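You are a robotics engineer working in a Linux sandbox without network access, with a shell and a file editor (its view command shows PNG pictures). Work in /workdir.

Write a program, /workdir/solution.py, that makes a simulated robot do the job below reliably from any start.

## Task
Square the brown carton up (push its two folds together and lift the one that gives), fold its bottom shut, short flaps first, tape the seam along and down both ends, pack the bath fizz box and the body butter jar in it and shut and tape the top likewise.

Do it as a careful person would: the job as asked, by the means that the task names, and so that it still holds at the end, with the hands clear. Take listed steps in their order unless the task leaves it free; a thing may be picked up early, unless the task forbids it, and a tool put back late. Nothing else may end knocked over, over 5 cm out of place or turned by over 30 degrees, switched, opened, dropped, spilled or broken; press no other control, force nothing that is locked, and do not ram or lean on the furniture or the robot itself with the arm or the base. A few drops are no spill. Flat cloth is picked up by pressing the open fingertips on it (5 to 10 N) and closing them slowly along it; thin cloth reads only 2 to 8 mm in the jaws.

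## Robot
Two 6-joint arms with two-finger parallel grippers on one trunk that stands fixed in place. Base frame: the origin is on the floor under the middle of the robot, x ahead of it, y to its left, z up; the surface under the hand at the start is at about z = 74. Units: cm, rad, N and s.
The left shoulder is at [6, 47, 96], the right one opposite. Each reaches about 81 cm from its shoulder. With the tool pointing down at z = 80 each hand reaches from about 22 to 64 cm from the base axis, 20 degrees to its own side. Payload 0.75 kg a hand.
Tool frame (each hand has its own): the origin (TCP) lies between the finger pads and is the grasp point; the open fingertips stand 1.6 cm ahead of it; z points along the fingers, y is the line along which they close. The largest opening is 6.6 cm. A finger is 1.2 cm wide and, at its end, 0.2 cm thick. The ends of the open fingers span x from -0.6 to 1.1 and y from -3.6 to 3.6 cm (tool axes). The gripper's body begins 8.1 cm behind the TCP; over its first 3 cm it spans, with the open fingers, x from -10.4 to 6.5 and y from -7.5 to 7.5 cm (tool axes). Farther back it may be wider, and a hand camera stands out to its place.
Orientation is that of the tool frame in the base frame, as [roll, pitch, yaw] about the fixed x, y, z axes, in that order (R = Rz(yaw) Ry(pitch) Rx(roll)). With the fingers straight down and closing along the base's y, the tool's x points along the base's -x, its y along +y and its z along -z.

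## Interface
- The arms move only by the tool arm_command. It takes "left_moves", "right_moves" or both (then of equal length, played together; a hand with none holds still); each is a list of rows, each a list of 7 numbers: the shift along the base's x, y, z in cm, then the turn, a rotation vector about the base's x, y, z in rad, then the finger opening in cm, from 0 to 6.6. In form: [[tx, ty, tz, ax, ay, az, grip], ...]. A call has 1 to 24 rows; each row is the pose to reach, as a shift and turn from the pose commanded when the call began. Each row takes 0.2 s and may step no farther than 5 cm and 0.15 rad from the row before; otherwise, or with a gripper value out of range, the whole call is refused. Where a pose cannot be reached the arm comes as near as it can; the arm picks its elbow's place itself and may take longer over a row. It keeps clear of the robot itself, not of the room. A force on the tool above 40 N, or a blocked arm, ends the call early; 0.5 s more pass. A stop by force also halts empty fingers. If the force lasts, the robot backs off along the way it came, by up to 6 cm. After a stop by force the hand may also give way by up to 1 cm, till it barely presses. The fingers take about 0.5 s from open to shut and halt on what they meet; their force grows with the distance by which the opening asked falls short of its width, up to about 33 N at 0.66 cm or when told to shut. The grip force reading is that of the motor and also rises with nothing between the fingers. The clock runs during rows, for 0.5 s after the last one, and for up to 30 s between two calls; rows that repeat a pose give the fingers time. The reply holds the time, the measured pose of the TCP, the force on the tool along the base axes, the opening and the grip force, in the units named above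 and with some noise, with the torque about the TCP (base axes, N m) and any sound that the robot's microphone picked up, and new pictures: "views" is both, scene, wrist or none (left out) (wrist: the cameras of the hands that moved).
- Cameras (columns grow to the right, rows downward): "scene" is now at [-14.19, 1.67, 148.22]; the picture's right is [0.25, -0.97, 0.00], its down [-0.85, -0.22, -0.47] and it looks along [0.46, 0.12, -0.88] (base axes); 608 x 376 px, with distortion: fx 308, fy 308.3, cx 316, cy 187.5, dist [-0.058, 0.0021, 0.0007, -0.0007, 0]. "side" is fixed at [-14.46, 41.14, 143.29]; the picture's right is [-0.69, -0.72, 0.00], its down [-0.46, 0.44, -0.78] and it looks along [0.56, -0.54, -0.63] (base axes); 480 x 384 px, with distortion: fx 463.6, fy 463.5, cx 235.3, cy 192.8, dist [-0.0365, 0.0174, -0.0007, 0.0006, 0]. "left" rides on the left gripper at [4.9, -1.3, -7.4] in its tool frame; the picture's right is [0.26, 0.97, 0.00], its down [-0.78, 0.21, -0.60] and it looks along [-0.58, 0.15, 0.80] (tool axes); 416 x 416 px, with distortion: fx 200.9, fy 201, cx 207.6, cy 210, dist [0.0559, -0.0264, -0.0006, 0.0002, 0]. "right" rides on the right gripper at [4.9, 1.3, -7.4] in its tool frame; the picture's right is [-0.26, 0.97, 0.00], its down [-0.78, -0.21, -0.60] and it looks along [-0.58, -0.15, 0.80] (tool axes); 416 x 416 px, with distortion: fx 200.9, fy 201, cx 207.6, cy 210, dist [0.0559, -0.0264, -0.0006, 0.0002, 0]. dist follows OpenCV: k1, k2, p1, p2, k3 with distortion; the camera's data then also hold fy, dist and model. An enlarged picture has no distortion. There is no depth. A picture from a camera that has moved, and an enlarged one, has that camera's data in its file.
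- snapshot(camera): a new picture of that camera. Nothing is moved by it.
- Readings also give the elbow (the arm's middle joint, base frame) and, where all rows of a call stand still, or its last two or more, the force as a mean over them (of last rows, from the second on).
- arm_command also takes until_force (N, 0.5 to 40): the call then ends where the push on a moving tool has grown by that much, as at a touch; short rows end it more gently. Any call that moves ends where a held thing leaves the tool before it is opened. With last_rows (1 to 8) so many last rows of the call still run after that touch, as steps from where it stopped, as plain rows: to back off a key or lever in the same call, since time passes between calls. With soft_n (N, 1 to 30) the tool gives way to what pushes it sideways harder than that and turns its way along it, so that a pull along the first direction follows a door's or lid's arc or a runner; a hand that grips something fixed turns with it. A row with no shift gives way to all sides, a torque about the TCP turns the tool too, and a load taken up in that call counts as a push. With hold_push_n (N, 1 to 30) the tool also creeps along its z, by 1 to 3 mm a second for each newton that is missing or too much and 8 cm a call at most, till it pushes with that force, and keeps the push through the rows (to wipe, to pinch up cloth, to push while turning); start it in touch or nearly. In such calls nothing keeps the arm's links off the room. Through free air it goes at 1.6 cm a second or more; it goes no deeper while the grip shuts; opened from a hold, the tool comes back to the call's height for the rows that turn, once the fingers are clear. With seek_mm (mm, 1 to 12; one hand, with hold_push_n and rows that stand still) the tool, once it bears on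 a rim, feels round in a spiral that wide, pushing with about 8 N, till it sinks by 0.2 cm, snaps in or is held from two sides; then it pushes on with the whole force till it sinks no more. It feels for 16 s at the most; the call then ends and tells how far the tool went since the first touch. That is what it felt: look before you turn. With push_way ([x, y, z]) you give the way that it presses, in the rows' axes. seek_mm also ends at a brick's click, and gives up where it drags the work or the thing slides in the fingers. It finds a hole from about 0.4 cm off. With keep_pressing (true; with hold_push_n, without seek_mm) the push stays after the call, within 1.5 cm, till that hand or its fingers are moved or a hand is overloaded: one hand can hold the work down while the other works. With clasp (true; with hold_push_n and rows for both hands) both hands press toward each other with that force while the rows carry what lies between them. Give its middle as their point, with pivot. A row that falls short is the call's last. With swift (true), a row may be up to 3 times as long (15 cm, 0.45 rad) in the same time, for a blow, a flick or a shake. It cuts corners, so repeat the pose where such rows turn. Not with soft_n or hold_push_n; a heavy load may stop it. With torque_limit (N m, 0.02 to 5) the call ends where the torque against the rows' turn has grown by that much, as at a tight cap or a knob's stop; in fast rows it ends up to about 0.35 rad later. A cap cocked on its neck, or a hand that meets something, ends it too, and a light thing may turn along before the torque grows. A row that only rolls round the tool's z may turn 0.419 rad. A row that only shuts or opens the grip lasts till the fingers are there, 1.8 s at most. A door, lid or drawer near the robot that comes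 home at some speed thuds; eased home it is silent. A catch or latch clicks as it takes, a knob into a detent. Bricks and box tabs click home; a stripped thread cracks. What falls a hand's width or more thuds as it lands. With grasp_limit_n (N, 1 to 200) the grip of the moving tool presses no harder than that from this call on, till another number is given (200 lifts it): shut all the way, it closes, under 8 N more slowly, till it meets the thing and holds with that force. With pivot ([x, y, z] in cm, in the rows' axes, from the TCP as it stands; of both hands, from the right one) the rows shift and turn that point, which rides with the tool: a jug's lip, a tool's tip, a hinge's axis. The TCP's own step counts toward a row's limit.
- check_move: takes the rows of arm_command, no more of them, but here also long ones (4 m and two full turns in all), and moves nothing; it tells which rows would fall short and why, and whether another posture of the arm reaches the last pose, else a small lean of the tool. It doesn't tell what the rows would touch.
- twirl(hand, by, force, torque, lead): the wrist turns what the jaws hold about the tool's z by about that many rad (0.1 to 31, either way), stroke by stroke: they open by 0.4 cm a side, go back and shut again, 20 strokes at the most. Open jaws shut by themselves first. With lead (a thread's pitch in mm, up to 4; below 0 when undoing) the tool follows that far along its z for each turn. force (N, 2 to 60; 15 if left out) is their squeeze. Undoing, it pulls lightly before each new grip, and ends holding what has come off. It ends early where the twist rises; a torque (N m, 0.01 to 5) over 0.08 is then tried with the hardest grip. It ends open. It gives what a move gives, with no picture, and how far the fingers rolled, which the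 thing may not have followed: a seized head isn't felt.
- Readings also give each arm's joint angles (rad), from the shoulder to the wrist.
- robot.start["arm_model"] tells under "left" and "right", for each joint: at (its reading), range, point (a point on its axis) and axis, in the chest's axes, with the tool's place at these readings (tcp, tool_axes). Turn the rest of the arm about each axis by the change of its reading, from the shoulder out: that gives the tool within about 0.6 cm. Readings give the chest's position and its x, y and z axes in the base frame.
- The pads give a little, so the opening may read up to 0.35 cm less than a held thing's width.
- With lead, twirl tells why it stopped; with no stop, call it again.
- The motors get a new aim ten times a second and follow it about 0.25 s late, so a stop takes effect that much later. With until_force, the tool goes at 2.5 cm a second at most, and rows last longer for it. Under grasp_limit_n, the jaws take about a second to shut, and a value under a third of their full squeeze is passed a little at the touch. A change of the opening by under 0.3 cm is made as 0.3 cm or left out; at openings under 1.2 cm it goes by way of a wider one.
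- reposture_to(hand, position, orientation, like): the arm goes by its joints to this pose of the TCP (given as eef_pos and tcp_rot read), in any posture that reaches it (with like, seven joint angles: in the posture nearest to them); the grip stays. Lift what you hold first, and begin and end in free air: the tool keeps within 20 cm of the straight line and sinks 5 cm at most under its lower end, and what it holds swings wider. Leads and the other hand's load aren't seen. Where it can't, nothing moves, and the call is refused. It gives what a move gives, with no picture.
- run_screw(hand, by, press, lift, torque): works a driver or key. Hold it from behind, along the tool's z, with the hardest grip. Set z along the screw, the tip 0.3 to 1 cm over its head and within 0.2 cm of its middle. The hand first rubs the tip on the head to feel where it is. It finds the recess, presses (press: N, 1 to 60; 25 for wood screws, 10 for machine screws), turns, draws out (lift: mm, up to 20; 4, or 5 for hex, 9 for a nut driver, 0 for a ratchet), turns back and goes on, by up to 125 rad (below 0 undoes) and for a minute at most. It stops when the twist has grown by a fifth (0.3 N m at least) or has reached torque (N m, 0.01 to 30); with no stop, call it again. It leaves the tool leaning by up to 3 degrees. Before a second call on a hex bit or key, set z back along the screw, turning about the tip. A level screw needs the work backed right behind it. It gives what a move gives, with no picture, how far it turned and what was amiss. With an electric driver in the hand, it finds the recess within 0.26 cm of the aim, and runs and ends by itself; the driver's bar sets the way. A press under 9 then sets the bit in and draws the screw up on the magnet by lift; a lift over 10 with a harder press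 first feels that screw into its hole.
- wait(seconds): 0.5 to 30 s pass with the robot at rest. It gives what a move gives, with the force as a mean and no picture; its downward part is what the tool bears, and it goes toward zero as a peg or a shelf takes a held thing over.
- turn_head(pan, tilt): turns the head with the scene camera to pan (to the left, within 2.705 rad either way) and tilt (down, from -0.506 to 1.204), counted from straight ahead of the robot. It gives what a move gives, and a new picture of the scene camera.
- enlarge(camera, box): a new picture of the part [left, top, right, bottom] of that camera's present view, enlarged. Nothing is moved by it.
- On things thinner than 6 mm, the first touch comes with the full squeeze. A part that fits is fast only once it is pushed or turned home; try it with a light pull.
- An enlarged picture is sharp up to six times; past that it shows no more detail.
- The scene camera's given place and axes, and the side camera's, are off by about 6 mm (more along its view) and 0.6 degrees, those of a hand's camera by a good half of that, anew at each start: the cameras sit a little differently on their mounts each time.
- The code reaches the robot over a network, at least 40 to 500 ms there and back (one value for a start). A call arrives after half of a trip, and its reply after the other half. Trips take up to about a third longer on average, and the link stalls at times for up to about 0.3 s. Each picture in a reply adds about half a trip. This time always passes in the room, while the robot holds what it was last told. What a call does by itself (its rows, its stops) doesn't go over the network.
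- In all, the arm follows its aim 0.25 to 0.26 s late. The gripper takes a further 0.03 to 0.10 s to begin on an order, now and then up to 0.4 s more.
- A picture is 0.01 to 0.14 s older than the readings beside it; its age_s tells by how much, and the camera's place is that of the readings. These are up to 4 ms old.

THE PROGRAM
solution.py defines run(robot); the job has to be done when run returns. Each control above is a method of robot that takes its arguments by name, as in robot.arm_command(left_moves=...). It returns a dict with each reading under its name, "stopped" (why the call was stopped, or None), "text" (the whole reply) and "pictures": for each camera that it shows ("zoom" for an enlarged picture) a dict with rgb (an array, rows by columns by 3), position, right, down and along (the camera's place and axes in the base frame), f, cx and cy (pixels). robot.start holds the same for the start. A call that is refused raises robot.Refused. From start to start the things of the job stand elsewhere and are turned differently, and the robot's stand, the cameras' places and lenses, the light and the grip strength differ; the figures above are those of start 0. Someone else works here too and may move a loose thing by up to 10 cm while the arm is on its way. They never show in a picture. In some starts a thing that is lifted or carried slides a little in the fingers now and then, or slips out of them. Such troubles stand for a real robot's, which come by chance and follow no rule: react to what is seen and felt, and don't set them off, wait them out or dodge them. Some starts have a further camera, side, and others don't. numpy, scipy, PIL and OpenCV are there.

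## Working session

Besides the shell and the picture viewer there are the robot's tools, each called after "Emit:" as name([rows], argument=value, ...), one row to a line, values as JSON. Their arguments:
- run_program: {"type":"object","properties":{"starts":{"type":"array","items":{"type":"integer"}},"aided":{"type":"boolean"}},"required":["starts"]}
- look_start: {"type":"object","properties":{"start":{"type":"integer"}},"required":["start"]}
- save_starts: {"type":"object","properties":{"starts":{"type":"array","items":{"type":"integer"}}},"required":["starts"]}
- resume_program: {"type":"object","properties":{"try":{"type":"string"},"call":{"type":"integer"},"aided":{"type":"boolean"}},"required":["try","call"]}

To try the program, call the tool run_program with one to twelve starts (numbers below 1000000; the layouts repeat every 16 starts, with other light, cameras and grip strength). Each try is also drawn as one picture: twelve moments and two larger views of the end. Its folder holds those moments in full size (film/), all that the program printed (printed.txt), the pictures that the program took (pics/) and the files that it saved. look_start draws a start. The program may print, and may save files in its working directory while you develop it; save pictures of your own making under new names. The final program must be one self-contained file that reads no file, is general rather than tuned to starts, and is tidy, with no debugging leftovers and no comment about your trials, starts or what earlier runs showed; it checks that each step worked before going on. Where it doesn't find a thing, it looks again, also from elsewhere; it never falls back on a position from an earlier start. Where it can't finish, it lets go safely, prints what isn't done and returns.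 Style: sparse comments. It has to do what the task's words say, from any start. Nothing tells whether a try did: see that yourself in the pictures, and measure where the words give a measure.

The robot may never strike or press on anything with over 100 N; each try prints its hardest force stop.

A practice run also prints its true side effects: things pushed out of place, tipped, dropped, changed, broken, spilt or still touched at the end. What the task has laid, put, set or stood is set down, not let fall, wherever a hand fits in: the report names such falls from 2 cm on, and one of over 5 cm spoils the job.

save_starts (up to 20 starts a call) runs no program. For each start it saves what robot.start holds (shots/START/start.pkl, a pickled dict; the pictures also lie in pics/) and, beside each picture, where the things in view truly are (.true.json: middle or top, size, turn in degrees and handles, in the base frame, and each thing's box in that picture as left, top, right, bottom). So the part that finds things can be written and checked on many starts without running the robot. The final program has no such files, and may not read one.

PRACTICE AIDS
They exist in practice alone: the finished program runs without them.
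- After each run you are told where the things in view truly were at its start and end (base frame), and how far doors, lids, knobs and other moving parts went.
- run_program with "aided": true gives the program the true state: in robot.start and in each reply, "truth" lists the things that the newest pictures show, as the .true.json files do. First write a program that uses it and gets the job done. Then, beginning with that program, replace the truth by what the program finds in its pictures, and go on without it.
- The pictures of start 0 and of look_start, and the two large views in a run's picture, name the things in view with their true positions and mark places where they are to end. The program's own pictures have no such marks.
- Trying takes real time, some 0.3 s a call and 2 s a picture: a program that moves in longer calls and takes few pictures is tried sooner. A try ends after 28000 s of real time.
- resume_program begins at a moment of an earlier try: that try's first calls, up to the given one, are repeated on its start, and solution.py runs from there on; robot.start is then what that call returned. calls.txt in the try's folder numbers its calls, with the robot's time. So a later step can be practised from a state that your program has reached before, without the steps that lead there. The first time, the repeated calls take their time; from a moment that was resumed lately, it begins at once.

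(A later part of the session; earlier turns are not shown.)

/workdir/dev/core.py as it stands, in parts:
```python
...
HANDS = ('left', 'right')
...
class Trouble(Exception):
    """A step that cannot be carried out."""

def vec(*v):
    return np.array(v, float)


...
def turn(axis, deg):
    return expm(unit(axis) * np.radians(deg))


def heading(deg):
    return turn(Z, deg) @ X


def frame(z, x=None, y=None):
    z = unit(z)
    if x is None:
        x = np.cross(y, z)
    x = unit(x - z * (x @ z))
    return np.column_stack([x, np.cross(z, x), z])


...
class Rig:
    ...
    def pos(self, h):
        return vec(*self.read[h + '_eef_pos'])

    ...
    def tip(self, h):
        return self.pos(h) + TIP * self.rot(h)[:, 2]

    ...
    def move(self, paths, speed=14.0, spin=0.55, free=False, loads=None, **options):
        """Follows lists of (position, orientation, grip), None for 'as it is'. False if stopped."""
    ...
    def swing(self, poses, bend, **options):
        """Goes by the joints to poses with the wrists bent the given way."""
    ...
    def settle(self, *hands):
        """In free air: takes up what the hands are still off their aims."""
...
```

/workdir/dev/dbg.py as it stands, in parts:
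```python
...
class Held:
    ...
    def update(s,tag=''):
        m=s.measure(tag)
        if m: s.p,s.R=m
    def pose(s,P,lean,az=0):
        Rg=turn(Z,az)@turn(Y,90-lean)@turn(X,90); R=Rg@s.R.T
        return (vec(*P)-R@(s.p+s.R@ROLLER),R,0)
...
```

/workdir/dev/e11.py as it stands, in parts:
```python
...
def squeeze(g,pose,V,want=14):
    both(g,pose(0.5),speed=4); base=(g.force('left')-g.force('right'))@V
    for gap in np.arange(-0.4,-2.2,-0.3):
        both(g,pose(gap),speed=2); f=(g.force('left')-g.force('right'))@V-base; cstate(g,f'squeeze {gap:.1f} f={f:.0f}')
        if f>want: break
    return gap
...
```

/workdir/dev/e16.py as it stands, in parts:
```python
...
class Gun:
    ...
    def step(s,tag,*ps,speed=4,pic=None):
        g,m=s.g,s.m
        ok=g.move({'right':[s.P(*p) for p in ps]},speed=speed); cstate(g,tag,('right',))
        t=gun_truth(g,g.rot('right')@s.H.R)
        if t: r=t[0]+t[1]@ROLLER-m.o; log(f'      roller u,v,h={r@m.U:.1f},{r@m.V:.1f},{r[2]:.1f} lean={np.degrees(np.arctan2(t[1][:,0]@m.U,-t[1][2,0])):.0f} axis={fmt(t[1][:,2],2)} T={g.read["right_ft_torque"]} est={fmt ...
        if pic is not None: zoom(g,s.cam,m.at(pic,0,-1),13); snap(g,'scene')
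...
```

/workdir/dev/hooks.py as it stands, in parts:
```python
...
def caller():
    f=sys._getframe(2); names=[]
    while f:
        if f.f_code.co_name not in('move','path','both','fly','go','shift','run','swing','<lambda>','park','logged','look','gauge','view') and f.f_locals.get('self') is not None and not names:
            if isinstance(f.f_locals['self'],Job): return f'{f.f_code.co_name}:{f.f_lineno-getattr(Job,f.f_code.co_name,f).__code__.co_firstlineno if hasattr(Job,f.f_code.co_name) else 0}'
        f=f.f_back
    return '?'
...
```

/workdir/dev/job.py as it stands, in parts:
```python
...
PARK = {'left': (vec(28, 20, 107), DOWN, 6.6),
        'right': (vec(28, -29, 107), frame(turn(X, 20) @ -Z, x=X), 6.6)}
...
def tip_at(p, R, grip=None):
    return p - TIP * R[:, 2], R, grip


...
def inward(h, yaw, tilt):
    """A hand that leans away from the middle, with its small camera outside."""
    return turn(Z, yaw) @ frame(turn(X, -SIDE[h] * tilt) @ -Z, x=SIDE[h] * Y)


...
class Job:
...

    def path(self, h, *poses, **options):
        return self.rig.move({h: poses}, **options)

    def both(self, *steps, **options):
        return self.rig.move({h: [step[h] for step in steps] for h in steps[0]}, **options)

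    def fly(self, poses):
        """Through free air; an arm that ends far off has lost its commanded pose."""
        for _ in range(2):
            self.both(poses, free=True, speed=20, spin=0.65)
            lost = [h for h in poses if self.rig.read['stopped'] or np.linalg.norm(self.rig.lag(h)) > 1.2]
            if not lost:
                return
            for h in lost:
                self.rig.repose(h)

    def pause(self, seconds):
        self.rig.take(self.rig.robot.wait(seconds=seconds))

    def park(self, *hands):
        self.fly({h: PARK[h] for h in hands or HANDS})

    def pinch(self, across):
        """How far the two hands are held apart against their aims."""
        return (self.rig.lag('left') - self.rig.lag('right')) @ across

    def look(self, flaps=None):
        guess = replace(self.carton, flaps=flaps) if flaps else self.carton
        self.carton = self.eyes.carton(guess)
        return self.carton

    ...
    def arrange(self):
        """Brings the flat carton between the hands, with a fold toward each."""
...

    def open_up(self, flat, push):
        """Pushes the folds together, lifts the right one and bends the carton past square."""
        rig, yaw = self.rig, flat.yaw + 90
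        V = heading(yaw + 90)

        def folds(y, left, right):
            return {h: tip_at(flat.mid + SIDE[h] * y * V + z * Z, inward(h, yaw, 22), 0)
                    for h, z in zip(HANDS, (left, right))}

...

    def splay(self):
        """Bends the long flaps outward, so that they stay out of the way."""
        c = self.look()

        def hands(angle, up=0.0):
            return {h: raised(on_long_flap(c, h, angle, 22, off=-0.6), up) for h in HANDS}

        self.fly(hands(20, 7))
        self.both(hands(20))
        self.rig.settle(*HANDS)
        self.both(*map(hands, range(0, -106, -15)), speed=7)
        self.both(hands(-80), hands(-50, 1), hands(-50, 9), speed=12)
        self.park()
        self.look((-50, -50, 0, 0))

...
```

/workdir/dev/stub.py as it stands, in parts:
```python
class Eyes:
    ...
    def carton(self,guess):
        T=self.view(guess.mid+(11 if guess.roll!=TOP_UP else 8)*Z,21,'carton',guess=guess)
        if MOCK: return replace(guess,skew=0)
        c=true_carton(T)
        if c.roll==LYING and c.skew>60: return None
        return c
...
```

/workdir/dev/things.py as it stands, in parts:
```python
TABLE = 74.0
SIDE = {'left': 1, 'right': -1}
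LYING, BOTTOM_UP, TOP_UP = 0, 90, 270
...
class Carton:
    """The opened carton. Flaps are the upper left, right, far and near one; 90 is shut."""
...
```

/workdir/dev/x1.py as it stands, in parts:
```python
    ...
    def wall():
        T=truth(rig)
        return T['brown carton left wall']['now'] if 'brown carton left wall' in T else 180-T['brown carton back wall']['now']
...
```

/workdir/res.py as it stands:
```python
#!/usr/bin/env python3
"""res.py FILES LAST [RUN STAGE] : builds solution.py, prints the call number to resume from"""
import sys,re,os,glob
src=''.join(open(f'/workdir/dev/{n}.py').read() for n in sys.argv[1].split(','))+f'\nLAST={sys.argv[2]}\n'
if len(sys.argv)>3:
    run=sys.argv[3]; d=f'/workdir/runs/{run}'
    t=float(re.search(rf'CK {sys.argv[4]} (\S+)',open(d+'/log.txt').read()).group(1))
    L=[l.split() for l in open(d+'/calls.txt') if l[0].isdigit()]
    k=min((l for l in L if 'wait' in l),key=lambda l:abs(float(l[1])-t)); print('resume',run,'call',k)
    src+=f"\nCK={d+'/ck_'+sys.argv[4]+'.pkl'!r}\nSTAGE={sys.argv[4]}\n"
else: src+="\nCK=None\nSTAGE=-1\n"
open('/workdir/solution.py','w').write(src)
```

```bash
cd /workdir && grep -E "probe:2[0-9]" runs/049_start12/log.txt | sed 's/e1z=[-0-9.]* //' | cut -c7-175 | awk 'NR<=48'
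```

```text
20 t=57 c=34.7,-11.6,74.6 y0 th=2 | l 34.6,7.2,74.7 e=-0.0,-0.1,0.3 F=-7,9,3 | r 35.0,-30.3,74.5 e=0.1,0.2,-0.0 F=-2,-1,-8 
24 t=58 c=34.7,-10.3,74.6 y-0 th=2 | l 33.8,4.9,75.6 e=-0.8,-1.9,1.2 F=-6,10,4 | r 34.7,-28.6,74.8 e=-0.2,1.4,0.2 F=-5,-3,-4 
24 t=60 c=34.7,-10.3,74.6 y-0 th=2 | l 33.8,4.8,75.6 e=-0.8,-1.9,1.2 F=-6,9,4 | r 34.7,-28.5,74.8 e=-0.2,1.5,0.2 F=-3,-3,-4 
24 t=61 c=34.8,-9.0,74.7 y-2 th=2 | l 33.9,3.1,75.6 e=-0.7,-1.9,1.2 F=-7,12,5 | r 34.4,-26.7,75.0 e=-0.5,1.6,0.4 F=-8,-6,5 
24 t=62 c=34.8,-9.0,74.7 y-2 th=2 | l 33.9,3.1,75.6 e=-0.7,-2.0,1.2 F=-8,10,4 | r 34.4,-26.7,75.0 e=-0.5,1.6,0.4 F=-7,-4,5 
24 t=64 c=34.8,-8.5,74.7 y-1 th=2 | l 33.9,1.2,75.9 e=-0.7,-2.0,1.5 F=-7,12,5 | r 34.7,-25.1,74.9 e=-0.2,1.4,0.4 F=-7,-6,8 
24 t=65 c=34.8,-8.5,74.7 y-1 th=2 | l 33.9,1.2,75.9 e=-0.7,-2.0,1.5 F=-8,12,6 | r 34.7,-25.1,74.9 e=-0.2,1.5,0.4 F=-7,-6,8 
24 t=67 c=34.8,-8.6,74.8 y-1 th=2 | l 33.9,-0.4,75.9 e=-0.8,-1.9,1.5 F=-8,13,5 | r 34.5,-23.5,75.1 e=-0.4,1.3,0.5 F=-6,-8,7 
24 t=68 c=34.8,-8.6,74.7 y-1 th=2 | l 33.8,-0.7,75.9 e=-0.9,-2.1,1.5 F=-0,3,4 | r 34.4,-23.4,75.1 e=-0.4,1.4,0.5 F=-7,-6,5 
24 t=69 c=34.8,-8.6,74.7 y-1 th=2 | l 33.8,-2.3,75.9 e=-0.9,-2.0,1.5 F=-8,14,6 | r 34.6,-21.6,75.2 e=-0.2,1.4,0.6 F=-8,-7,8 
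24 t=70 c=34.8,-8.6,74.8 y-1 th=2 | l 33.8,-2.3,75.9 e=-0.9,-2.1,1.5 F=-8,14,7 | r 34.7,-21.5,75.1 e=-0.1,1.5,0.5 F=-7,-8,8 
29 t=73 c=34.8,-8.8,74.6 y-1 th=2 | l 33.4,-4.1,75.7 e=-1.3,-2.1,1.2 F=-10,14,3 | r 34.3,-19.6,76.8 e=-0.5,1.7,0.5 F=-2,-1,-8 
20 t=112 c=34.7,-11.3,74.6 y-0 th=2 | l 34.5,7.7,74.4 e=-0.2,0.1,0.0 F=-8,11,6 | r 34.8,-29.9,74.4 e=0.1,0.3,0.0 F=1,-0,-6 
24 t=113 c=34.7,-11.0,74.6 y-0 th=2 | l 34.1,6.8,74.6 e=-0.6,-0.3,0.2 F=-9,28,12 | r 34.7,-29.3,74.4 e=-0.0,0.5,0.1 F=-6,-20,-1 
24 t=114 c=34.7,-11.0,74.6 y-0 th=2 | l 34.2,6.8,74.6 e=-0.6,-0.3,0.2 F=-9,28,11 | r 34.7,-29.3,74.4 e=0.0,0.5,0.1 F=-7,-21,1 
24 t=116 c=34.7,-11.0,74.7 y-0 th=2 | l 34.3,6.9,74.4 e=0.1,0.0,-0.0 F=2,-2,0 | r 34.9,-29.2,74.5 e=-0.0,0.0,-0.0 F=2,-1,1  STOP row 1 (left hand): the force on the tool
24 t=116 c=34.7,-11.1,74.6 y-1 th=2 | l 34.6,6.8,74.4 e=-0.1,0.1,0.0 F=-12,12,10 | r 34.5,-29.4,74.2 e=-0.2,-0.0,-0.2 F=-6,-1,5 
29 t=118 c=34.7,-11.1,74.6 y-1 th=2 | l 34.7,6.8,74.4 e=-0.1,0.1,0.0 F=-13,12,11 | r 34.5,-29.5,75.8 e=-0.2,-0.2,-0.3 F=8,2,-9 
20 t=135 c=34.8,-11.2,74.6 y-1 th=2 | l 35.3,7.9,74.4 e=0.0,0.2,-0.0 F=-8,12,8 | r 34.4,-30.1,74.8 e=0.1,0.0,0.1 F=-2,-0,-9 
24 t=136 c=34.7,-11.4,74.7 y-1 th=2 | l 34.7,6.4,74.7 e=-0.5,-0.8,0.3 F=-3,20,8 | r 34.3,-29.0,75.0 e=-0.0,0.6,0.2 F=-6,-14,3 
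24 t=137 c=34.7,-11.4,74.7 y-1 th=2 | l 34.8,6.4,74.7 e=-0.4,-0.8,0.3 F=-2,18,8 | r 34.3,-29.0,75.0 e=-0.0,0.6,0.2 F=-6,-15,4 
24 t=139 c=34.9,-11.4,74.7 y-1 th=2 | l 34.9,6.4,74.6 e=-0.0,0.1,-0.1 F=0,1,2 | r 34.4,-29.0,75.1 e=0.0,0.0,0.0 F=4,-0,4  STOP row 2 (left hand): the force on the tool p
24 t=140 c=34.9,-11.4,74.7 y-2 th=2 | l 35.1,6.4,74.7 e=-0.1,-0.1,0.3 F=-13,15,14 | r 34.5,-29.0,74.9 e=0.1,-0.1,0.2 F=-14,-10,19 
29 t=142 c=35.0,-11.4,74.7 y-2 th=2 | l 35.1,6.4,74.4 e=-0.0,-0.1,0.0 F=-9,9,9 | r 34.1,-28.8,76.4 e=-0.2,0.1,-0.1 F=0,2,-9 
20 t=157 c=35.0,-11.5,74.6 y-2 th=2 | l 35.8,7.6,74.4 e=0.1,0.2,0.0 F=-9,12,8 | r 34.3,-30.2,74.5 e=0.0,0.2,-0.0 F=-3,-0,-8 
24 t=158 c=34.9,-11.2,74.7 y-2 th=2 | l 35.1,6.6,74.4 e=-0.5,-0.3,0.0 F=-11,22,8 | r 34.3,-29.4,74.6 e=-0.0,0.4,0.1 F=-7,-15,4 
24 t=159 c=34.9,-11.2,74.7 y-2 th=2 | l 35.1,6.6,74.4 e=-0.5,-0.3,0.0 F=-11,23,9 | r 34.3,-29.4,74.6 e=-0.0,0.5,0.1 F=-7,-16,4 
24 t=160 c=34.9,-11.3,74.7 y-2 th=2 | l 35.2,6.6,74.4 e=-0.4,0.1,0.1 F=-13,28,12 | r 34.5,-29.5,74.6 e=0.1,0.0,0.1 F=-9,-20,5 
24 t=161 c=34.9,-11.3,74.7 y-2 th=2 | l 35.2,6.6,74.4 e=-0.4,0.1,0.1 F=-13,28,11 | r 34.4,-29.5,74.6 e=0.1,0.1,0.0 F=-9,-21,6 
29 t=163 c=34.9,-11.2,75.6 y-2 th=9 | l 35.2,6.6,74.4 e=-0.4,0.1,0.1 F=-12,28,11 | r 34.4,-29.3,76.3 e=0.1,0.2,-0.1 F=4,-12,-9 
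20 t=178 c=34.9,-11.3,74.6 y-2 th=2 | l 36.1,8.0,74.4 e=0.4,0.4,-0.0 F=-8,15,12 | r 34.0,-30.2,74.6 e=-0.1,0.0,0.1 F=-2,-1,-6 
24 t=179 c=34.9,-11.2,74.7 y-2 th=2 | l 35.0,6.6,74.4 e=-0.7,-0.4,0.0 F=-12,34,12 | r 34.1,-29.4,74.8 e=-0.1,0.3,0.2 F=-6,-24,3 
24 t=180 c=34.9,-11.2,74.8 y-2 th=3 | l 35.1,6.6,74.4 e=-0.7,-0.5,-0.0 F=-11,34,11 | r 34.1,-29.4,74.8 e=-0.1,0.3,0.2 F=-6,-24,2 
24 t=181 c=35.0,-11.3,74.8 y-2 th=3 | l 35.1,6.6,74.4 e=0.0,-0.0,0.0 F=4,-3,4 | r 34.1,-29.5,74.8 e=-0.0,0.0,-0.0 F=1,-0,-0  STOP row 1 (left hand): the force on the too
24 t=182 c=35.1,-11.2,74.7 y-4 th=2 | l 35.7,6.6,74.4 e=-0.0,-0.1,-0.0 F=-9,11,8 | r 34.2,-29.4,74.5 e=0.0,-0.1,-0.0 F=-8,-8,7 
29 t=184 c=35.5,-11.2,75.5 y-3 th=2 | l 35.9,6.7,74.4 e=0.2,-0.0,-0.0 F=-9,10,9 | r 34.3,-29.3,76.3 e=0.1,0.0,-0.1 F=8,-0,-10 
20 t=200 c=35.5,-11.2,74.6 y-4 th=2 | l 37.0,7.7,74.3 e=0.3,0.1,0.0 F=-9,10,4 | r 34.4,-30.0,74.6 e=0.2,0.1,0.1 F=-3,-0,-8 
24 t=202 c=35.5,-11.2,74.6 y-4 th=2 | l 36.4,6.6,74.4 e=-0.3,-0.5,0.1 F=-10,30,9 | r 34.3,-29.4,74.7 e=0.1,0.1,0.2 F=-7,-19,1 
24 t=203 c=35.5,-11.2,74.6 y-4 th=2 | l 36.4,6.6,74.4 e=-0.3,-0.5,0.1 F=-11,29,8 | r 34.3,-29.4,74.7 e=0.1,0.1,0.2 F=-7,-19,3 
24 t=204 c=35.5,-11.3,74.6 y-4 th=2 | l 36.6,6.6,74.4 e=-0.1,-0.2,0.1 F=-12,35,10 | r 34.3,-29.4,74.6 e=0.0,-0.2,0.0 F=-10,-27,8 
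24 t=204 c=35.6,-11.3,74.6 y-4 th=2 | l 36.6,6.6,74.4 e=-0.1,-0.2,0.1 F=-13,37,10 | r 34.3,-29.4,74.5 e=0.0,-0.2,-0.0 F=-10,-26,9 
29 t=206 c=35.6,-11.2,75.6 y-4 th=10 | l 36.7,6.6,74.4 e=-0.0,-0.2,0.1 F=-10,34,11 | r 34.4,-29.2,76.5 e=0.1,-0.0,0.1 F=4,-20,-8 
20 t=222 c=35.7,-11.2,74.6 y-4 th=2 | l 37.5,7.9,74.1 e=0.3,0.2,-0.0 F=-10,15,7 | r 34.4,-29.8,74.6 e=0.1,0.2,0.1 F=-3,-2,-9 
24 t=224 c=35.7,-11.1,74.6 y-5 th=2 | l 37.1,6.8,74.2 e=-0.0,-0.3,0.0 F=-10,34,11 | r 34.4,-29.3,74.7 e=0.0,0.2,0.1 F=-7,-22,2 
24 t=224 c=35.7,-11.1,74.6 y-5 th=2 | l 37.1,6.8,74.2 e=-0.0,-0.4,0.0 F=-10,35,11 | r 34.4,-29.3,74.7 e=0.0,0.2,0.1 F=-8,-23,3 
24 t=226 c=35.7,-11.2,74.6 y-5 th=2 | l 37.1,6.8,74.2 e=0.0,-0.0,0.0 F=-1,1,2 | r 34.6,-29.3,74.7 e=-0.0,0.0,0.0 F=3,-1,-0  STOP row 1 (left hand): the force on the tool
24 t=227 c=35.8,-11.1,74.6 y-5 th=2 | l 37.1,6.9,74.2 e=0.1,-0.0,0.0 F=9,-10,0 | r 34.5,-29.3,74.6 e=0.0,-0.0,0.0 F=2,-5,5 
29 t=229 c=35.5,-11.1,74.6 y-5 th=2 | l 37.1,6.9,74.2 e=0.1,0.0,0.0 F=10,-12,0 | r 33.8,-29.2,76.3 e=-0.6,0.1,-0.1 F=7,3,-8 
```

```bash
cd /workdir && python3 - <<'EOF'
s=open('dev/job.py').read()
s=s.replace("""    def path(self, h, *poses, **options):
        return self.rig.move({h: poses}, **options)

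    def both(self, *steps, **options):
        return self.rig.move({h: [step[h] for step in steps] for h in steps[0]}, **options)
""","""    def both(self, *steps, **options):
        self.rig.move({h: [step[h] for step in steps] for h in steps[0]}, **options)
        if self.rig.read['stopped']:
            raise Stopped(self.rig.read['stopped'])

    def path(self, h, *poses, **options):
        self.both(*[{h: pose} for pose in poses], **options)
""")
s=s.replace("""            lost = [h for h in poses if self.rig.read['stopped'] or np.linalg.norm(self.rig.lag(h)) > 1.2]""","""            lost = [h for h in poses if np.linalg.norm(self.rig.lag(h)) > 1.2]""")
s=s.replace("""    def look(self, flaps=None):""","""    def squeeze(self, hands, across, first, last, pinch):
        \"\"\"Brings the hands together step by step; the gap at which they press, or None.\"\"\"
        for gap in np.arange(first, last, -0.25):
            self.both(hands(gap), speed=2)
            if self.pinch(across) > pinch:
                return gap

    def touch_down(self, hands):
        \"\"\"The heights, as they are read, at which the fingertips meet the table.\"\"\"
        rig, height, floor = self.rig, dict.fromkeys(HANDS, 1.5), {}
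        while len(floor) < 2:
            before = {h: rig.tip(h)[2] for h in HANDS if h not in floor}
            for h in before:
                height[h] -= 0.25
            self.both(hands(height), speed=2)
            floor.update({h: rig.tip(h)[2] - TABLE for h, z in before.items()
                          if z - rig.tip(h)[2] < 0.05 and rig.lag(h)[2] > 0.2 or height[h] < -1.5})
        return floor

    def look(self, flaps=None):""")
a=s.index("    def open_up"); b=s.index("    def splay")
s=s[:a]+'''    def lift_fold(self, flat, rise):
        """Pushes the folds together and lifts the right one. True if it gave."""
        rig, yaw = self.rig, flat.yaw + 90
        V = heading(yaw + 90)

        def folds(y, height, up=0.0):
            return {h: tip_at(flat.mid + SIDE[h] * y * V + (height[h] + up * (h == 'right')) * Z, inward(h, yaw, 20), 0)
                    for h in HANDS}

        def apart():
            return np.linalg.norm(rig.tip('left') - rig.tip('right'))

        high, low = dict.fromkeys(HANDS, 12), dict.fromkeys(HANDS, 1.75)
        self.fly(folds(20.2, high))
        self.both(folds(20.2, low))
        rig.settle(*HANDS)
        floor = self.touch_down(lambda height: folds(20.2, height))
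        self.both(folds(19.8, {h: z + 0.4 for h, z in floor.items()}, 0.3), folds(19, floor, rise), speed=2)
        y = self.squeeze(lambda y: folds(y, floor, rise), V, 18.25, 16.5, 1.1)
        if y:
            flat_span = apart()
            self.both(folds(y, floor, rise + 1.8), folds(y - 0.15, floor, rise + 3.2),
                      folds(y - 0.4, floor, rise + 5), speed=2)
            if apart() < flat_span - 0.3 and self.pinch(V) > 0.3:
                return True
            self.both(folds(y, floor, rise + 0.3), speed=3)
        self.both(folds(20, low), folds(20, high), speed=8)
        self.park()
        return False

    def bend_square(self, flat):
        """Carries the two folds on till the carton is past square, and lays it on a short wall."""
        rig, yaw = self.rig, flat.yaw + 90
        V, goal = heading(yaw + 90), vec(34.5, -7, TABLE)

        def folds(corner, rise, k):
            r, s = np.radians([rise, corner - rise])
            long, short = 21 * (V * np.cos(r) + Z * np.sin(r)), 15 * (Z * np.sin(s) - V * np.cos(s))
            foot = flat.mid + (goal - flat.mid) * k - V * ((long + short) @ V / 2)
            tilts = np.interp(rise, (0, 10, 65, 90), (20, 22, 40, 35)), np.interp(rise, (0, 30, 65, 80), (20, 22, 34, 52))
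            hands = {h: inward(h, yaw, tilt) for h, tilt in zip(HANDS, tilts)}
            return {h: tip_at(foot + end + 0.6 * R[:, 0] + SIDE[h] * V * corner / 400, R, 0)
                    for (h, R), end in zip(hands.items(), (long, short))}

        off = {h: rig.pos(h) - pose[0] for h, pose in folds(21, 0, 0).items()}

        def carry(corner, rise, k=1.0, inside=0.0):
            self.both({h: (p + off[h] - SIDE[h] * inside * V, R, 0) for h, (p, R, _) in folds(corner, rise, k).items()},
                      speed=5)
            for h in HANDS:
                lag = rig.lag(h) - V * (rig.lag(h) @ V)
                off[h] += lag - np.clip(lag, -0.3, 0.3)

        for corner in (30, 42, 55, 68, 80, 92, 104, 114, 122, 127, 131, 135):
            rise = np.interp(corner, (25, 60, 135), (0, 20, 67))
            carry(corner, rise, np.interp(corner, (40, 114), (0, 1)), np.interp(corner, (30, 60), (0.3, 0)))
            if corner > 120 and self.pinch(V) > 0.9:
                break
        self.pause(10)
        for corner, rise in ((120, 68), (110, 71), (103, 76), (99, 82), (96, 87), (95, 92)):
            carry(corner, rise)
        left, right = (rig.arm[h].p for h in HANDS)
        self.both({'left': (left + 6 * V, None, None), 'right': (right - 4 * V + 2 * Z, None, None)}, speed=4)
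        self.both({'left': (left + 9 * V + 8 * Z, None, None), 'right': (right - 7 * V + 24 * Z, None, None)}, speed=20)
        self.park()
        return Carton(goal, yaw, LYING, 5)

    def square_up(self):
        for rise in (0.3, 0.15, 0.45, 0.3, 0.0, 0.55):
            flat = self.arrange()
            if self.lift_fold(flat, rise):
                self.carton = self.eyes.carton(self.bend_square(flat))
                if self.carton:
                    return
        raise Trouble('the carton does not open')

    def roll_over(self, goal, grasp, thumb, lean, pinch):
        """Clasps the long walls and turns the carton to the goal; a shut hand serves as a pivot."""
        rig, start = self.rig, self.look()
        angle = goal.roll - start.roll
        outline = np.array([(u, 0, z) for u in (-11.9 if start.roll == LYING else -4.5, 11.9) for z in (-10.85, 10.85)])

        def hands(k, lift, gap, skew=0.0):
            A = turn(Z, start.yaw + (goal.yaw - start.yaw) * k)
            Q = A @ turn(Y, start.roll + angle * k)
            mid = start.mid + (goal.mid - start.mid) * k + (lift - (outline @ Q[2]).min()) * Z + Q @ grasp
            poses = {}
            for h in HANDS:
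                pivot = h == 'left' and angle > 90
                x = -Z if pivot else A @ turn(Y, thumb + angle * k) @ Z
                out, t = SIDE[h] * A @ Y, np.radians(np.interp(k, (0, 0.1, 0.85, 1), lean[h]))
                poses[h] = tip_at(mid + out * (7.87 + gap + 0.6 * abs(np.sin(t))) + SIDE[h] * skew / 2 * A @ X,
                                  frame(x * np.sin(t) - out * np.cos(t), x=x), 0 if pivot else 6.6)
            return poses

        above = hands(0, 14, 7)
        rig.swing({'left': above['left']}, -1, speed=20, spin=0.65)
        self.fly({'right': above['right']})
        self.both(hands(0, 0, 3.5))
        rig.settle(*HANDS)
        self.both(hands(0, 0, 0.5), speed=4)
        gap = self.squeeze(lambda gap: hands(0, 0, gap), start.V, -0.5, -3, pinch)
        if gap is None:
            raise Trouble('the carton is not between the hands')
        self.both(hands(0, 3, gap), speed=4)
        for ks in np.linspace(0, 1, angle // 10 + 1)[1:].reshape(-1, 3):
            self.both(*[hands(k, 3, gap) for k in ks], speed=8)
        self.both(hands(1, 0.3, gap), speed=3)
        self.carton, skew = goal, 0.0
        for _ in range(4 if start.roll == LYING else 0):
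            if abs(self.look().skew) < 1.2:
                break
            skew += np.radians(self.carton.skew) * 15
            self.both(hands(1, 0.3, gap, skew), speed=2)
        self.both(hands(1, -0.1, gap, skew), hands(1, -0.1, 3, skew), speed=3)
        self.both(hands(1, 16, 7), speed=20)
        rig.swing({'left': PARK['left']}, 1, speed=20, spin=0.65)
        self.park('right')
        self.look()

    def stand_up(self):
        self.roll_over(Carton(vec(32.5, -6, TABLE), -14, BOTTOM_UP), vec(-2, 0, 3.5), 90,
                       {'left': (0, 0, 0, 0), 'right': (0, 0, 0, 0)}, 1.0)

    def turn_over(self):
        goal = Carton(vec(38, np.clip(self.span[1] - 14, -6, -3), TABLE), -15, TOP_UP)
        self.roll_over(goal, vec(1, 0, 0), 17, {'left': (30, 25, 25, 48), 'right': (-12, -9, 15, 20)}, 2.0)

'''+s[b:]
open('dev/job.py','w').write(s)
s=open('dev/core.py').read()
s=s.replace('''def vec(*v):''','''class Stopped(Trouble):
    """A move that ended on force, or because a held thing was lost."""


def vec(*v):''',1)
open('dev/core.py','w').write(s)
s=open('dev/hooks.py').read()
s+='''    Job.squeeze=lambda self,hands,across,first,last,pinch:(self.both(hands((first+last)/2)),(first+last)/2)[1]
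    _lift=Job.lift_fold; Job.lift_fold=lambda self,*a:(_lift(self,*a),self.both({h:tip_at(a[0].mid+SIDE[h]*17.5*Y+(0.3 if h=='left' else 5)*Z,inward(h,0,20),0) for h in HANDS}),True)[2]
'''
s=s.replace("'logged','look','gauge','view')","'logged','look','gauge','view','carry')")
open('dev/hooks.py','w').write(s)
EOF
./res.py core,things,stub,job,hooks 2; for n in 0 6 7 14; do python3 dev/mock.py $n 2>&1 | tail -5; done
```

```text
/workdir/solution.py:269: UserWarning: Gimbal lock detected. Setting third angle to zero since it is not possible to uniquely determine all angles.
  reply = self.take(self.robot.arm_command(**moves, **options))
calls 105 clock 177
left qmin [ 0.44 -0.09  0.51 -1.47 -1.4  -1.27] qmax [0.99 0.86 2.21 0.48 1.85 0.98]
right qmin [-0.39 -0.41  1.47 -2.84 -1.66 -1.38] qmax [ 0.71  0.6   2.6  -0.05  1.43  1.92]
/workdir/solution.py:269: UserWarning: Gimbal lock detected. Setting third angle to zero since it is not possible to uniquely determine all angles.
  reply = self.take(self.robot.arm_command(**moves, **options))
calls 92 clock 153
left qmin [ 0.44 -0.09  0.5  -1.47 -1.4  -1.17] qmax [0.97 0.95 2.09 0.51 1.89 0.98]
right qmin [-0.39 -0.41  1.41 -2.84 -1.66 -1.47] qmax [ 0.86  0.6   2.6  -0.05  1.56  1.97]
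/workdir/solution.py:269: UserWarning: Gimbal lock detected. Setting third angle to zero since it is not possible to uniquely determine all angles.
  reply = self.take(self.robot.arm_command(**moves, **options))
calls 105 clock 178
left qmin [ 0.26 -0.08  0.51 -1.47 -1.4  -1.38] qmax [0.94 0.86 2.21 0.61 1.85 0.97]
right qmin [-0.39 -0.41  0.71 -2.84 -1.66 -1.38] qmax [ 0.97  0.69  2.6  -0.05  1.68  2.08]
/workdir/solution.py:269: UserWarning: Gimbal lock detected. Setting third angle to zero since it is not possible to uniquely determine all angles.
  reply = self.take(self.robot.arm_command(**moves, **options))
calls 105 clock 176
left qmin [ 0.44 -0.09  0.5  -1.47 -1.4  -1.27] qmax [1.07 0.99 2.21 0.47 1.86 1.06]
right qmin [-0.39 -0.41  1.43 -2.84 -1.66 -1.38] qmax [ 0.85  0.6   2.6  -0.05  1.6   1.86]
```

Emit:
run_program(starts=[0,6,7,8], aided=true)

```text
start 0: the program ran to its end; ended at 206 s after 134 calls; force stops 0; side effects: none; picture: runs/050_start0/film.png
truly, at the start (base frame, cm): brown carton middle [34.3, -10.8, 74.2], turned -63.0 degrees; bath fizz box middle [46.1, 22.5, 77.4], turned -85.0 degrees; brown carton inside top [31.0, -12.4, 81.8], turned -63.0 degrees; body butter jar middle [37.0, 22.1, 77.6], turned -88.0 degrees; brown carton back wall middle [41.1, -24.1, 75.1], turned to 178.0 degrees (shut 90.0, open 0.0); brown carton back bottom flap middle [33.9, -27.8, 75.1], turned to 0.0 degrees (shut 90.0, open 0.0); brown carton back top flap middle [48.4, -20.4, 75.1], turned to 0.0 degrees (shut 90.0, open 0.0); brown carton left wall middle [33.0, -8.1, 74.8], turned to 2.0 degrees (shut 90.0, open 0.0); brown carton front bottom flap middle [27.1, -14.4, 74.2], turned to 0.0 degrees (shut 90.0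, open 0.0); brown carton left bottom flap middle [26.1, -11.6, 74.8], turned to 0.0 degrees (shut 90.0, open 0.0); order board middle [41.3, 22.3, 74.4], turned -88.0 degrees; brown carton front top flap middle [41.6, -7.1, 74.2], turned to 0.0 degrees (shut 90.0, open 0.0); brown carton left top flap middle [39.9, -4.6, 74.8], turned to 0.0 degrees (shut 90.0, open 0.0); carton leaflet middle [69.3, -14.0, 87.3], turned -85.0 degrees; red tape gun middle [41.0, -48.0, 76.9], turned 10.0 degrees
truly, at the end (base frame, cm): brown carton middle [34.0, 1.3, 85.9], turned 167.0 degrees; bath fizz box middle [46.1, 22.5, 77.4], turned -85.0 degrees; brown carton inside top [32.3, -6.2, 89.6], turned 167.0 degrees; body butter jar middle [37.0, 22.1, 77.6], turned -88.0 degrees; brown carton back bottom flap middle [31.0, -13.7, 94.0], turned to 0.5 degrees (shut 90.0, open 0.0); brown carton front bottom flap middle [34.0, 1.3, 94.0], turned to 0.0 degrees (shut 90.0, open 0.0); brown carton back wall middle [31.0, -13.8, 85.9], turned to 88.4 degrees (shut 90.0, open 0.0); brown carton right bottom flap middle [22.1, -3.9, 93.6], turned to 0.1 degrees (shut 90.0, open 0.0); brown carton left bottom flap middle [42.9, -8.5, 93.6], turned to 0.0 degrees (shut 90.0, open 0.0); brown carton right wall middle [22.1, -3.9, 85.9], turned to 91.6 degrees (shut 90.0, open 0.0); brown carton back top flap middle [31.0, -13.8, 77.8], turned to -0.0 degrees (shut 90.0, open 0.0); brown carton left wall middle [42.9, -8.5, 85.9], turned to 91.6 degrees (shut 90.0, open 0.0); brown carton front top flap middle [33.9, 1.3, 77.8], turned to 1.2 degrees (shut 90.0, open 0.0); order board middle [41.3, 22.3, 74.4], turned -88.0 degrees; red tape gun middle [41.0, -48.0, 76.9], turned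 10.0 degrees; brown carton right top flap middle [22.1, -3.9, 78.2], turned to 0.2 degrees (shut 90.0, open 0.0)
truly, parts that move: brown carton back wall turns from 90 (shut) to 0 (open) degrees: 178 at the start, 46.3 to 178 on the way, 88.4 at the end; brown carton back bottom flap turns from 90 (shut) to 0 (open) degrees: 0 at the start, 0 to 0.5 on the way, 0.5 at the end; brown carton back top flap turns from 90 (shut) to 0 (open) degrees: 0 at the start, -0.2 to 0 on the way, -0 at the end; brown carton left wall turns from 90 (shut) to 0 (open) degrees: 2 at the start, 2 to 133.7 on the way, 91.6 at the end; brown carton front bottom flap turns from 90 (shut) to 0 (open) degrees: 0 at the start, 0 to 0 on the way, 0 at the end; brown carton left bottom flap turns from 90 (shut) to 0 (open) degrees: 0 at the start, 0 to 0 on the way, 0 at the end; brown carton front top flap turns from 90 (shut) to 0 (open) degrees: 0 at the start, 0 to 1.5 on the way, 1.2 at the end; brown carton left top flap turns from 90 (shut) to 0 (open) degrees: 0 at the start, 0 to 0 on the way, 0 at the end

start 6: the program ran to its end; ended at 166 s after 109 calls; force stops 1, the hardest at 40 N; side effects: order carton left is still touched; order carton back bottom is still touched; picture: runs/050_start6/film.png
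truly, at the start (base frame, cm): brown carton middle [36.5, -12.6, 74.2], turned -96.0 degrees; bath fizz box middle [35.8, 11.2, 77.4], turned -168.0 degrees; brown carton inside top [32.8, -12.2, 81.8], turned -96.0 degrees; body butter jar middle [34.3, 20.2, 77.6], turned -171.0 degrees; order board middle [35.0, 15.9, 74.4], turned -171.0 degrees; brown carton left bottom flap middle [29.1, -8.8, 74.8], turned to 0.0 degrees (shut 90.0, open 0.0); brown carton front bottom flap middle [28.4, -11.7, 74.2], turned to 0.0 degrees (shut 90.0, open 0.0); brown carton left wall middle [36.8, -9.6, 74.8], turned to 2.0 degrees (shut 90.0, open 0.0); brown carton back bottom flap middle [26.7, -26.6, 75.1], turned to 0.0 degrees (shut 90.0, open 0.0); brown carton back wall middle [34.8, -27.5, 75.1], turned to 178.0 degrees (shut 90.0, open 0.0); brown carton left top flap middle [44.5, -10.5, 74.8], turned to 0.0 degrees (shut 90.0, open 0.0); brown carton front top flap middle [44.6, -13.5, 74.2], turned to 0.0 degrees (shut 90.0, open 0.0); brown carton back top flap middle [42.9, -28.4, 75.1], turned to 0.0 degrees (shut 90.0, open 0.0); carton leaflet middle [69.9, -20.0, 87.3], turned -110.0 degrees
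truly, at the end (base frame, cm): brown carton middle [38.7, 4.4, 78.2], turned -99.0 degrees; bath fizz box middle [36.1, 11.8, 77.4], turned -169.0 degrees; brown carton inside top [34.9, 2.1, 85.5], turned -99.0 degrees; body butter jar middle [34.3, 20.2, 77.6], turned -171.0 degrees; brown carton back bottom flap middle [28.8, -8.1, 84.4], turned to 4.2 degrees (shut 90.0, open 0.0); brown carton left bottom flap middle [31.7, 8.4, 85.8], turned to -1.9 degrees (shut 90.0, open 0.0); brown carton left wall middle [39.4, 7.2, 85.4], turned to 44.6 degrees (shut 90.0, open 0.0); brown carton back wall middle [36.8, -9.4, 84.4], turned to 135.4 degrees (shut 90.0, open 0.0); brown carton right bottom flap middle [28.5, -11.0, 77.4], turned to -1.1 degrees (shut 90.0, open 0.0); brown carton front bottom flap middle [30.7, 5.5, 78.9], turned to 5.5 degrees (shut 90.0, open 0.0); brown carton right wall middle [36.2, -12.2, 77.2], turned to 44.6 degrees (shut 90.0, open 0.0); brown carton left top flap middle [47.0, 6.0, 85.1], turned to 0.1 degrees (shut 90.0, open 0.0); order board middle [35.0, 15.9, 74.4], turned -171.0 degrees; brown carton back top flap middle [44.9, -10.6, 84.1], turned to 0.0 degrees (shut 90.0, open 0.0); brown carton front top flap middle [46.7, 3.2, 78.0], turned to 1.3 degrees (shut 90.0, open 0.0); carton leaflet middle [69.9, -20.0, 87.3], turned -110.0 degrees
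truly, parts that move: brown carton left bottom flap turns from 90 (shut) to 0 (open) degrees: 0 at the start, -1.9 to 0.1 on the way, -1.9 at the end; brown carton front bottom flap turns from 90 (shut) to 0 (open) degrees: 0 at the start, 0 to 5.5 on the way, 5.5 at the end; brown carton left wall turns from 90 (shut) to 0 (open) degrees: 2 at the start, 2 to 121.7 on the way, 44.6 at the end; brown carton back bottom flap turns from 90 (shut) to 0 (open) degrees: 0 at the start, 0 to 4.4 on the way, 4.2 at the end; brown carton back wall turns from 90 (shut) to 0 (open) degrees: 178 at the start, 58.3 to 178 on the way, 135.4 at the end; brown carton left top flap turns from 90 (shut) to 0 (open) degrees: 0 at the start, 0 to 0.1 on the way, 0.1 at the end; brown carton front top flap turns from 90 (shut) to 0 (open) degrees: 0 at the start, 0 to 1.3 on the way, 1.3 at the end; brown carton back top flap turns from 90 (shut) to 0 (open) degrees: 0 at the start, 0 to 0 on the way, 0 at the end
FAILED in stand_up Stopped('stopped in row 4 (right hand): the force on the tool passed its limit at 40 N (the readings are from after the stop); the commanded pose is n

start 7: the program ran to its end; ended at 201 s after 138 calls; force stops 1, the hardest at 40 N; side effects: none; picture: runs/050_start7/film.png
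truly, at the start (base frame, cm): brown carton middle [36.2, 8.2, 74.2], turned -105.0 degrees; bath fizz box middle [46.1, 31.9, 77.4], turned -83.0 degrees; brown carton inside top [32.6, 9.1, 81.8], turned -105.0 degrees; body butter jar middle [37.0, 31.3, 77.6], turned -86.0 degrees; brown carton back wall middle [32.4, -6.3, 75.1], turned to 178.0 degrees (shut 90.0, open 0.0); brown carton back top flap middle [40.3, -8.4, 75.1], turned to 0.0 degrees (shut 90.0, open 0.0); brown carton back bottom flap middle [24.5, -4.3, 75.1], turned to 0.0 degrees (shut 90.0, open 0.0); brown carton left wall middle [36.9, 11.1, 74.8], turned to 2.0 degrees (shut 90.0, open 0.0); brown carton front top flap middle [44.0, 6.1, 74.2], turned to 0.0 degrees (shut 90.0, open 0.0); brown carton left top flap middle [44.4, 9.1, 74.8], turned to 0.0 degrees (shut 90.0, open 0.0); brown carton front bottom flap middle [28.3, 10.2, 74.2], turned to 0.0 degrees (shut 90.0, open 0.0); brown carton left bottom flap middle [29.4, 13.0, 74.8], turned to 0.0 degrees (shut 90.0, open 0.0); order board middle [41.3, 31.6, 74.4], turned -86.0 degrees; carton leaflet middle [69.9, 0.7, 87.3], turned -85.0 degrees; red tape gun middle [41.0, -38.0, 76.9], turned 10.0 degrees
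truly, at the end (base frame, cm): brown carton middle [34.2, -1.9, 74.2], turned -91.0 degrees; bath fizz box middle [46.1, 31.9, 77.4], turned -83.0 degrees; brown carton inside top [30.5, -1.9, 81.8], turned -91.0 degrees; body butter jar middle [37.0, 31.3, 77.6], turned -86.0 degrees; brown carton left wall middle [34.2, 1.1, 74.8], turned to 2.0 degrees (shut 90.0, open 0.0); red tape gun middle [41.0, -38.0, 76.9], turned 10.0 degrees; brown carton right bottom flap middle [26.2, -19.8, 74.4], turned to -0.0 degrees (shut 90.0, open 0.0); brown carton right top flap middle [41.7, -20.0, 74.4], turned to -0.0 degrees (shut 90.0, open 0.0); brown carton back wall middle [34.0, -16.9, 75.1], turned to 178.0 degrees (shut 90.0, open 0.0); brown carton left top flap middle [42.0, 1.0, 74.8], turned to 0.0 degrees (shut 90.0, open 0.0); brown carton left bottom flap middle [26.5, 1.2, 74.8], turned to 0.0 degrees (shut 90.0, open 0.0); brown carton back bottom flap middle [25.8, -16.8, 75.1], turned to 0.0 degrees (shut 90.0, open 0.0); brown carton back top flap middle [42.1, -17.0, 75.1], turned to 0.0 degrees (shut 90.0, open 0.0); brown carton front top flap middle [42.3, -2.0, 74.2], turned to 0.1 degrees (shut 90.0, open 0.0); brown carton front bottom flap middle [26.0, -1.8, 74.2], turned to 0.0 degrees (shut 90.0, open 0.0); order board middle [41.3, 31.6, 74.4], turned -86.0 degrees
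truly, parts that move: brown carton back wall turns from 90 (shut) to 0 (open) degrees: 178 at the start, 178 to 178 on the way, 178 at the end; brown carton back top flap turns from 90 (shut) to 0 (open) degrees: 0 at the start, 0 to 0 on the way, 0 at the end; brown carton back bottom flap turns from 90 (shut) to 0 (open) degrees: 0 at the start, 0 to 0 on the way, 0 at the end; brown carton left wall turns from 90 (shut) to 0 (open) degrees: 2 at the start, 2 to 2 on the way, 2 at the end; brown carton front top flap turns from 90 (shut) to 0 (open) degrees: 0 at the start, 0 to 0.1 on the way, 0.1 at the end; brown carton left top flap turns from 90 (shut) to 0 (open) degrees: 0 at the start, 0 to 0 on the way, 0 at the end; brown carton front bottom flap turns from 90 (shut) to 0 (open) degrees: 0 at the start, 0 to 0 on the way, 0 at the end; brown carton left bottom flap turns from 90 (shut) to 0 (open) degrees: 0 at the start, 0 to 0 on the way, 0 at the end
FAILED in square_up Stopped('stopped in row 1 (right hand): the force on the tool passed its limit at 40 N (the readings are from after the stop); the commanded pose is n

start 8: the program ran to its end; ended at 314 s after 217 calls; force stops 0; side effects: none; picture: runs/050_start8/film.png
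truly, at the start (base frame, cm): brown carton middle [37.6, -7.7, 74.2], turned 17.0 degrees; bath fizz box middle [44.8, 20.8, 77.4], turned -92.0 degrees; brown carton inside top [38.6, -11.2, 81.8], turned 17.0 degrees; body butter jar middle [35.8, 21.6, 77.6], turned -95.0 degrees; order board middle [40.0, 21.3, 74.4], turned -95.0 degrees; brown carton back top flap middle [49.6, 4.4, 75.1], turned to 0.0 degrees (shut 90.0, open 0.0); brown carton left bottom flap middle [36.9, -15.9, 74.8], turned to 0.0 degrees (shut 90.0, open 0.0); brown carton front top flap middle [35.2, 0.1, 74.2], turned to 0.0 degrees (shut 90.0, open 0.0); brown carton left wall middle [34.7, -8.5, 74.8], turned to 2.0 degrees (shut 90.0, open 0.0); brown carton left top flap middle [32.5, -1.1, 74.8], turned to 0.0 degrees (shut 90.0, open 0.0); brown carton front bottom flap middle [39.9, -15.4, 74.2], turned to 0.0 degrees (shut 90.0, open 0.0); brown carton back wall middle [51.9, -3.3, 75.1], turned to 178.0 degrees (shut 90.0, open 0.0); brown carton back bottom flap middle [54.3, -11.1, 75.1], turned to 0.0 degrees (shut 90.0, open 0.0); red tape gun middle [41.0, -48.0, 76.9], turned 10.0 degrees
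truly, at the end (base frame, cm): brown carton middle [34.7, -9.9, 74.2], turned -92.0 degrees; bath fizz box middle [44.5, 21.3, 77.4], turned -86.0 degrees; brown carton inside top [31.0, -9.7, 81.8], turned -92.0 degrees; body butter jar middle [35.8, 21.6, 77.6], turned -95.0 degrees; brown carton back bottom flap middle [26.1, -21.8, 83.2], turned to -0.8 degrees (shut 90.0, open 0.0); brown carton back wall middle [34.2, -22.1, 83.2], turned to 145.0 degrees (shut 90.0, open 0.0); brown carton back top flap middle [42.3, -22.4, 83.2], turned to -1.1 degrees (shut 90.0, open 0.0); brown carton right bottom flap middle [26.3, -26.3, 78.5], turned to 0.7 degrees (shut 90.0, open 0.0); brown carton right wall middle [34.0, -26.6, 78.5], turned to 35.0 degrees (shut 90.0, open 0.0); order board middle [40.1, 21.3, 74.4], turned -95.0 degrees; brown carton left bottom flap middle [27.1, -5.1, 78.9], turned to -1.1 degrees (shut 90.0, open 0.0); brown carton left wall middle [34.9, -5.4, 78.8], turned to 35.0 degrees (shut 90.0, open 0.0); brown carton front bottom flap middle [26.6, -9.6, 74.3], turned to 1.2 degrees (shut 90.0, open 0.0); red tape gun middle [41.0, -48.0, 76.9], turned 10.0 degrees; brown carton left top flap middle [42.6, -5.6, 78.9], turned to -1.9 degrees (shut 90.0, open 0.0); brown carton front top flap middle [42.8, -10.2, 74.3], turned to 2.3 degrees (shut 90.0, open 0.0)
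truly, parts that move: brown carton back top flap turns from 90 (shut) to 0 (open) degrees: 0 at the start, -12.2 to 0.5 on the way, -1.1 at the end; brown carton left bottom flap turns from 90 (shut) to 0 (open) degrees: 0 at the start, -8.5 to 0 on the way, -1.1 at the end; brown carton front top flap turns from 90 (shut) to 0 (open) degrees: 0 at the start, 0 to 16.3 on the way, 2.3 at the end; brown carton left wall turns from 90 (shut) to 0 (open) degrees: 2 at the start, 2 to 135 on the way, 35 at the end; brown carton left top flap turns from 90 (shut) to 0 (open) degrees: 0 at the start, -15.3 to 0.4 on the way, -1.9 at the end; brown carton front bottom flap turns from 90 (shut) to 0 (open) degrees: 0 at the start, 0 to 9.2 on the way, 1.2 at the end; brown carton back wall turns from 90 (shut) to 0 (open) degrees: 178 at the start, 45 to 178 on the way, 145 at the end; brown carton back bottom flap turns from 90 (shut) to 0 (open) degrees: 0 at the start, -8.7 to 0.6 on the way, -0.8 at the end
FAILED in square_up Trouble('the carton does not open')
```

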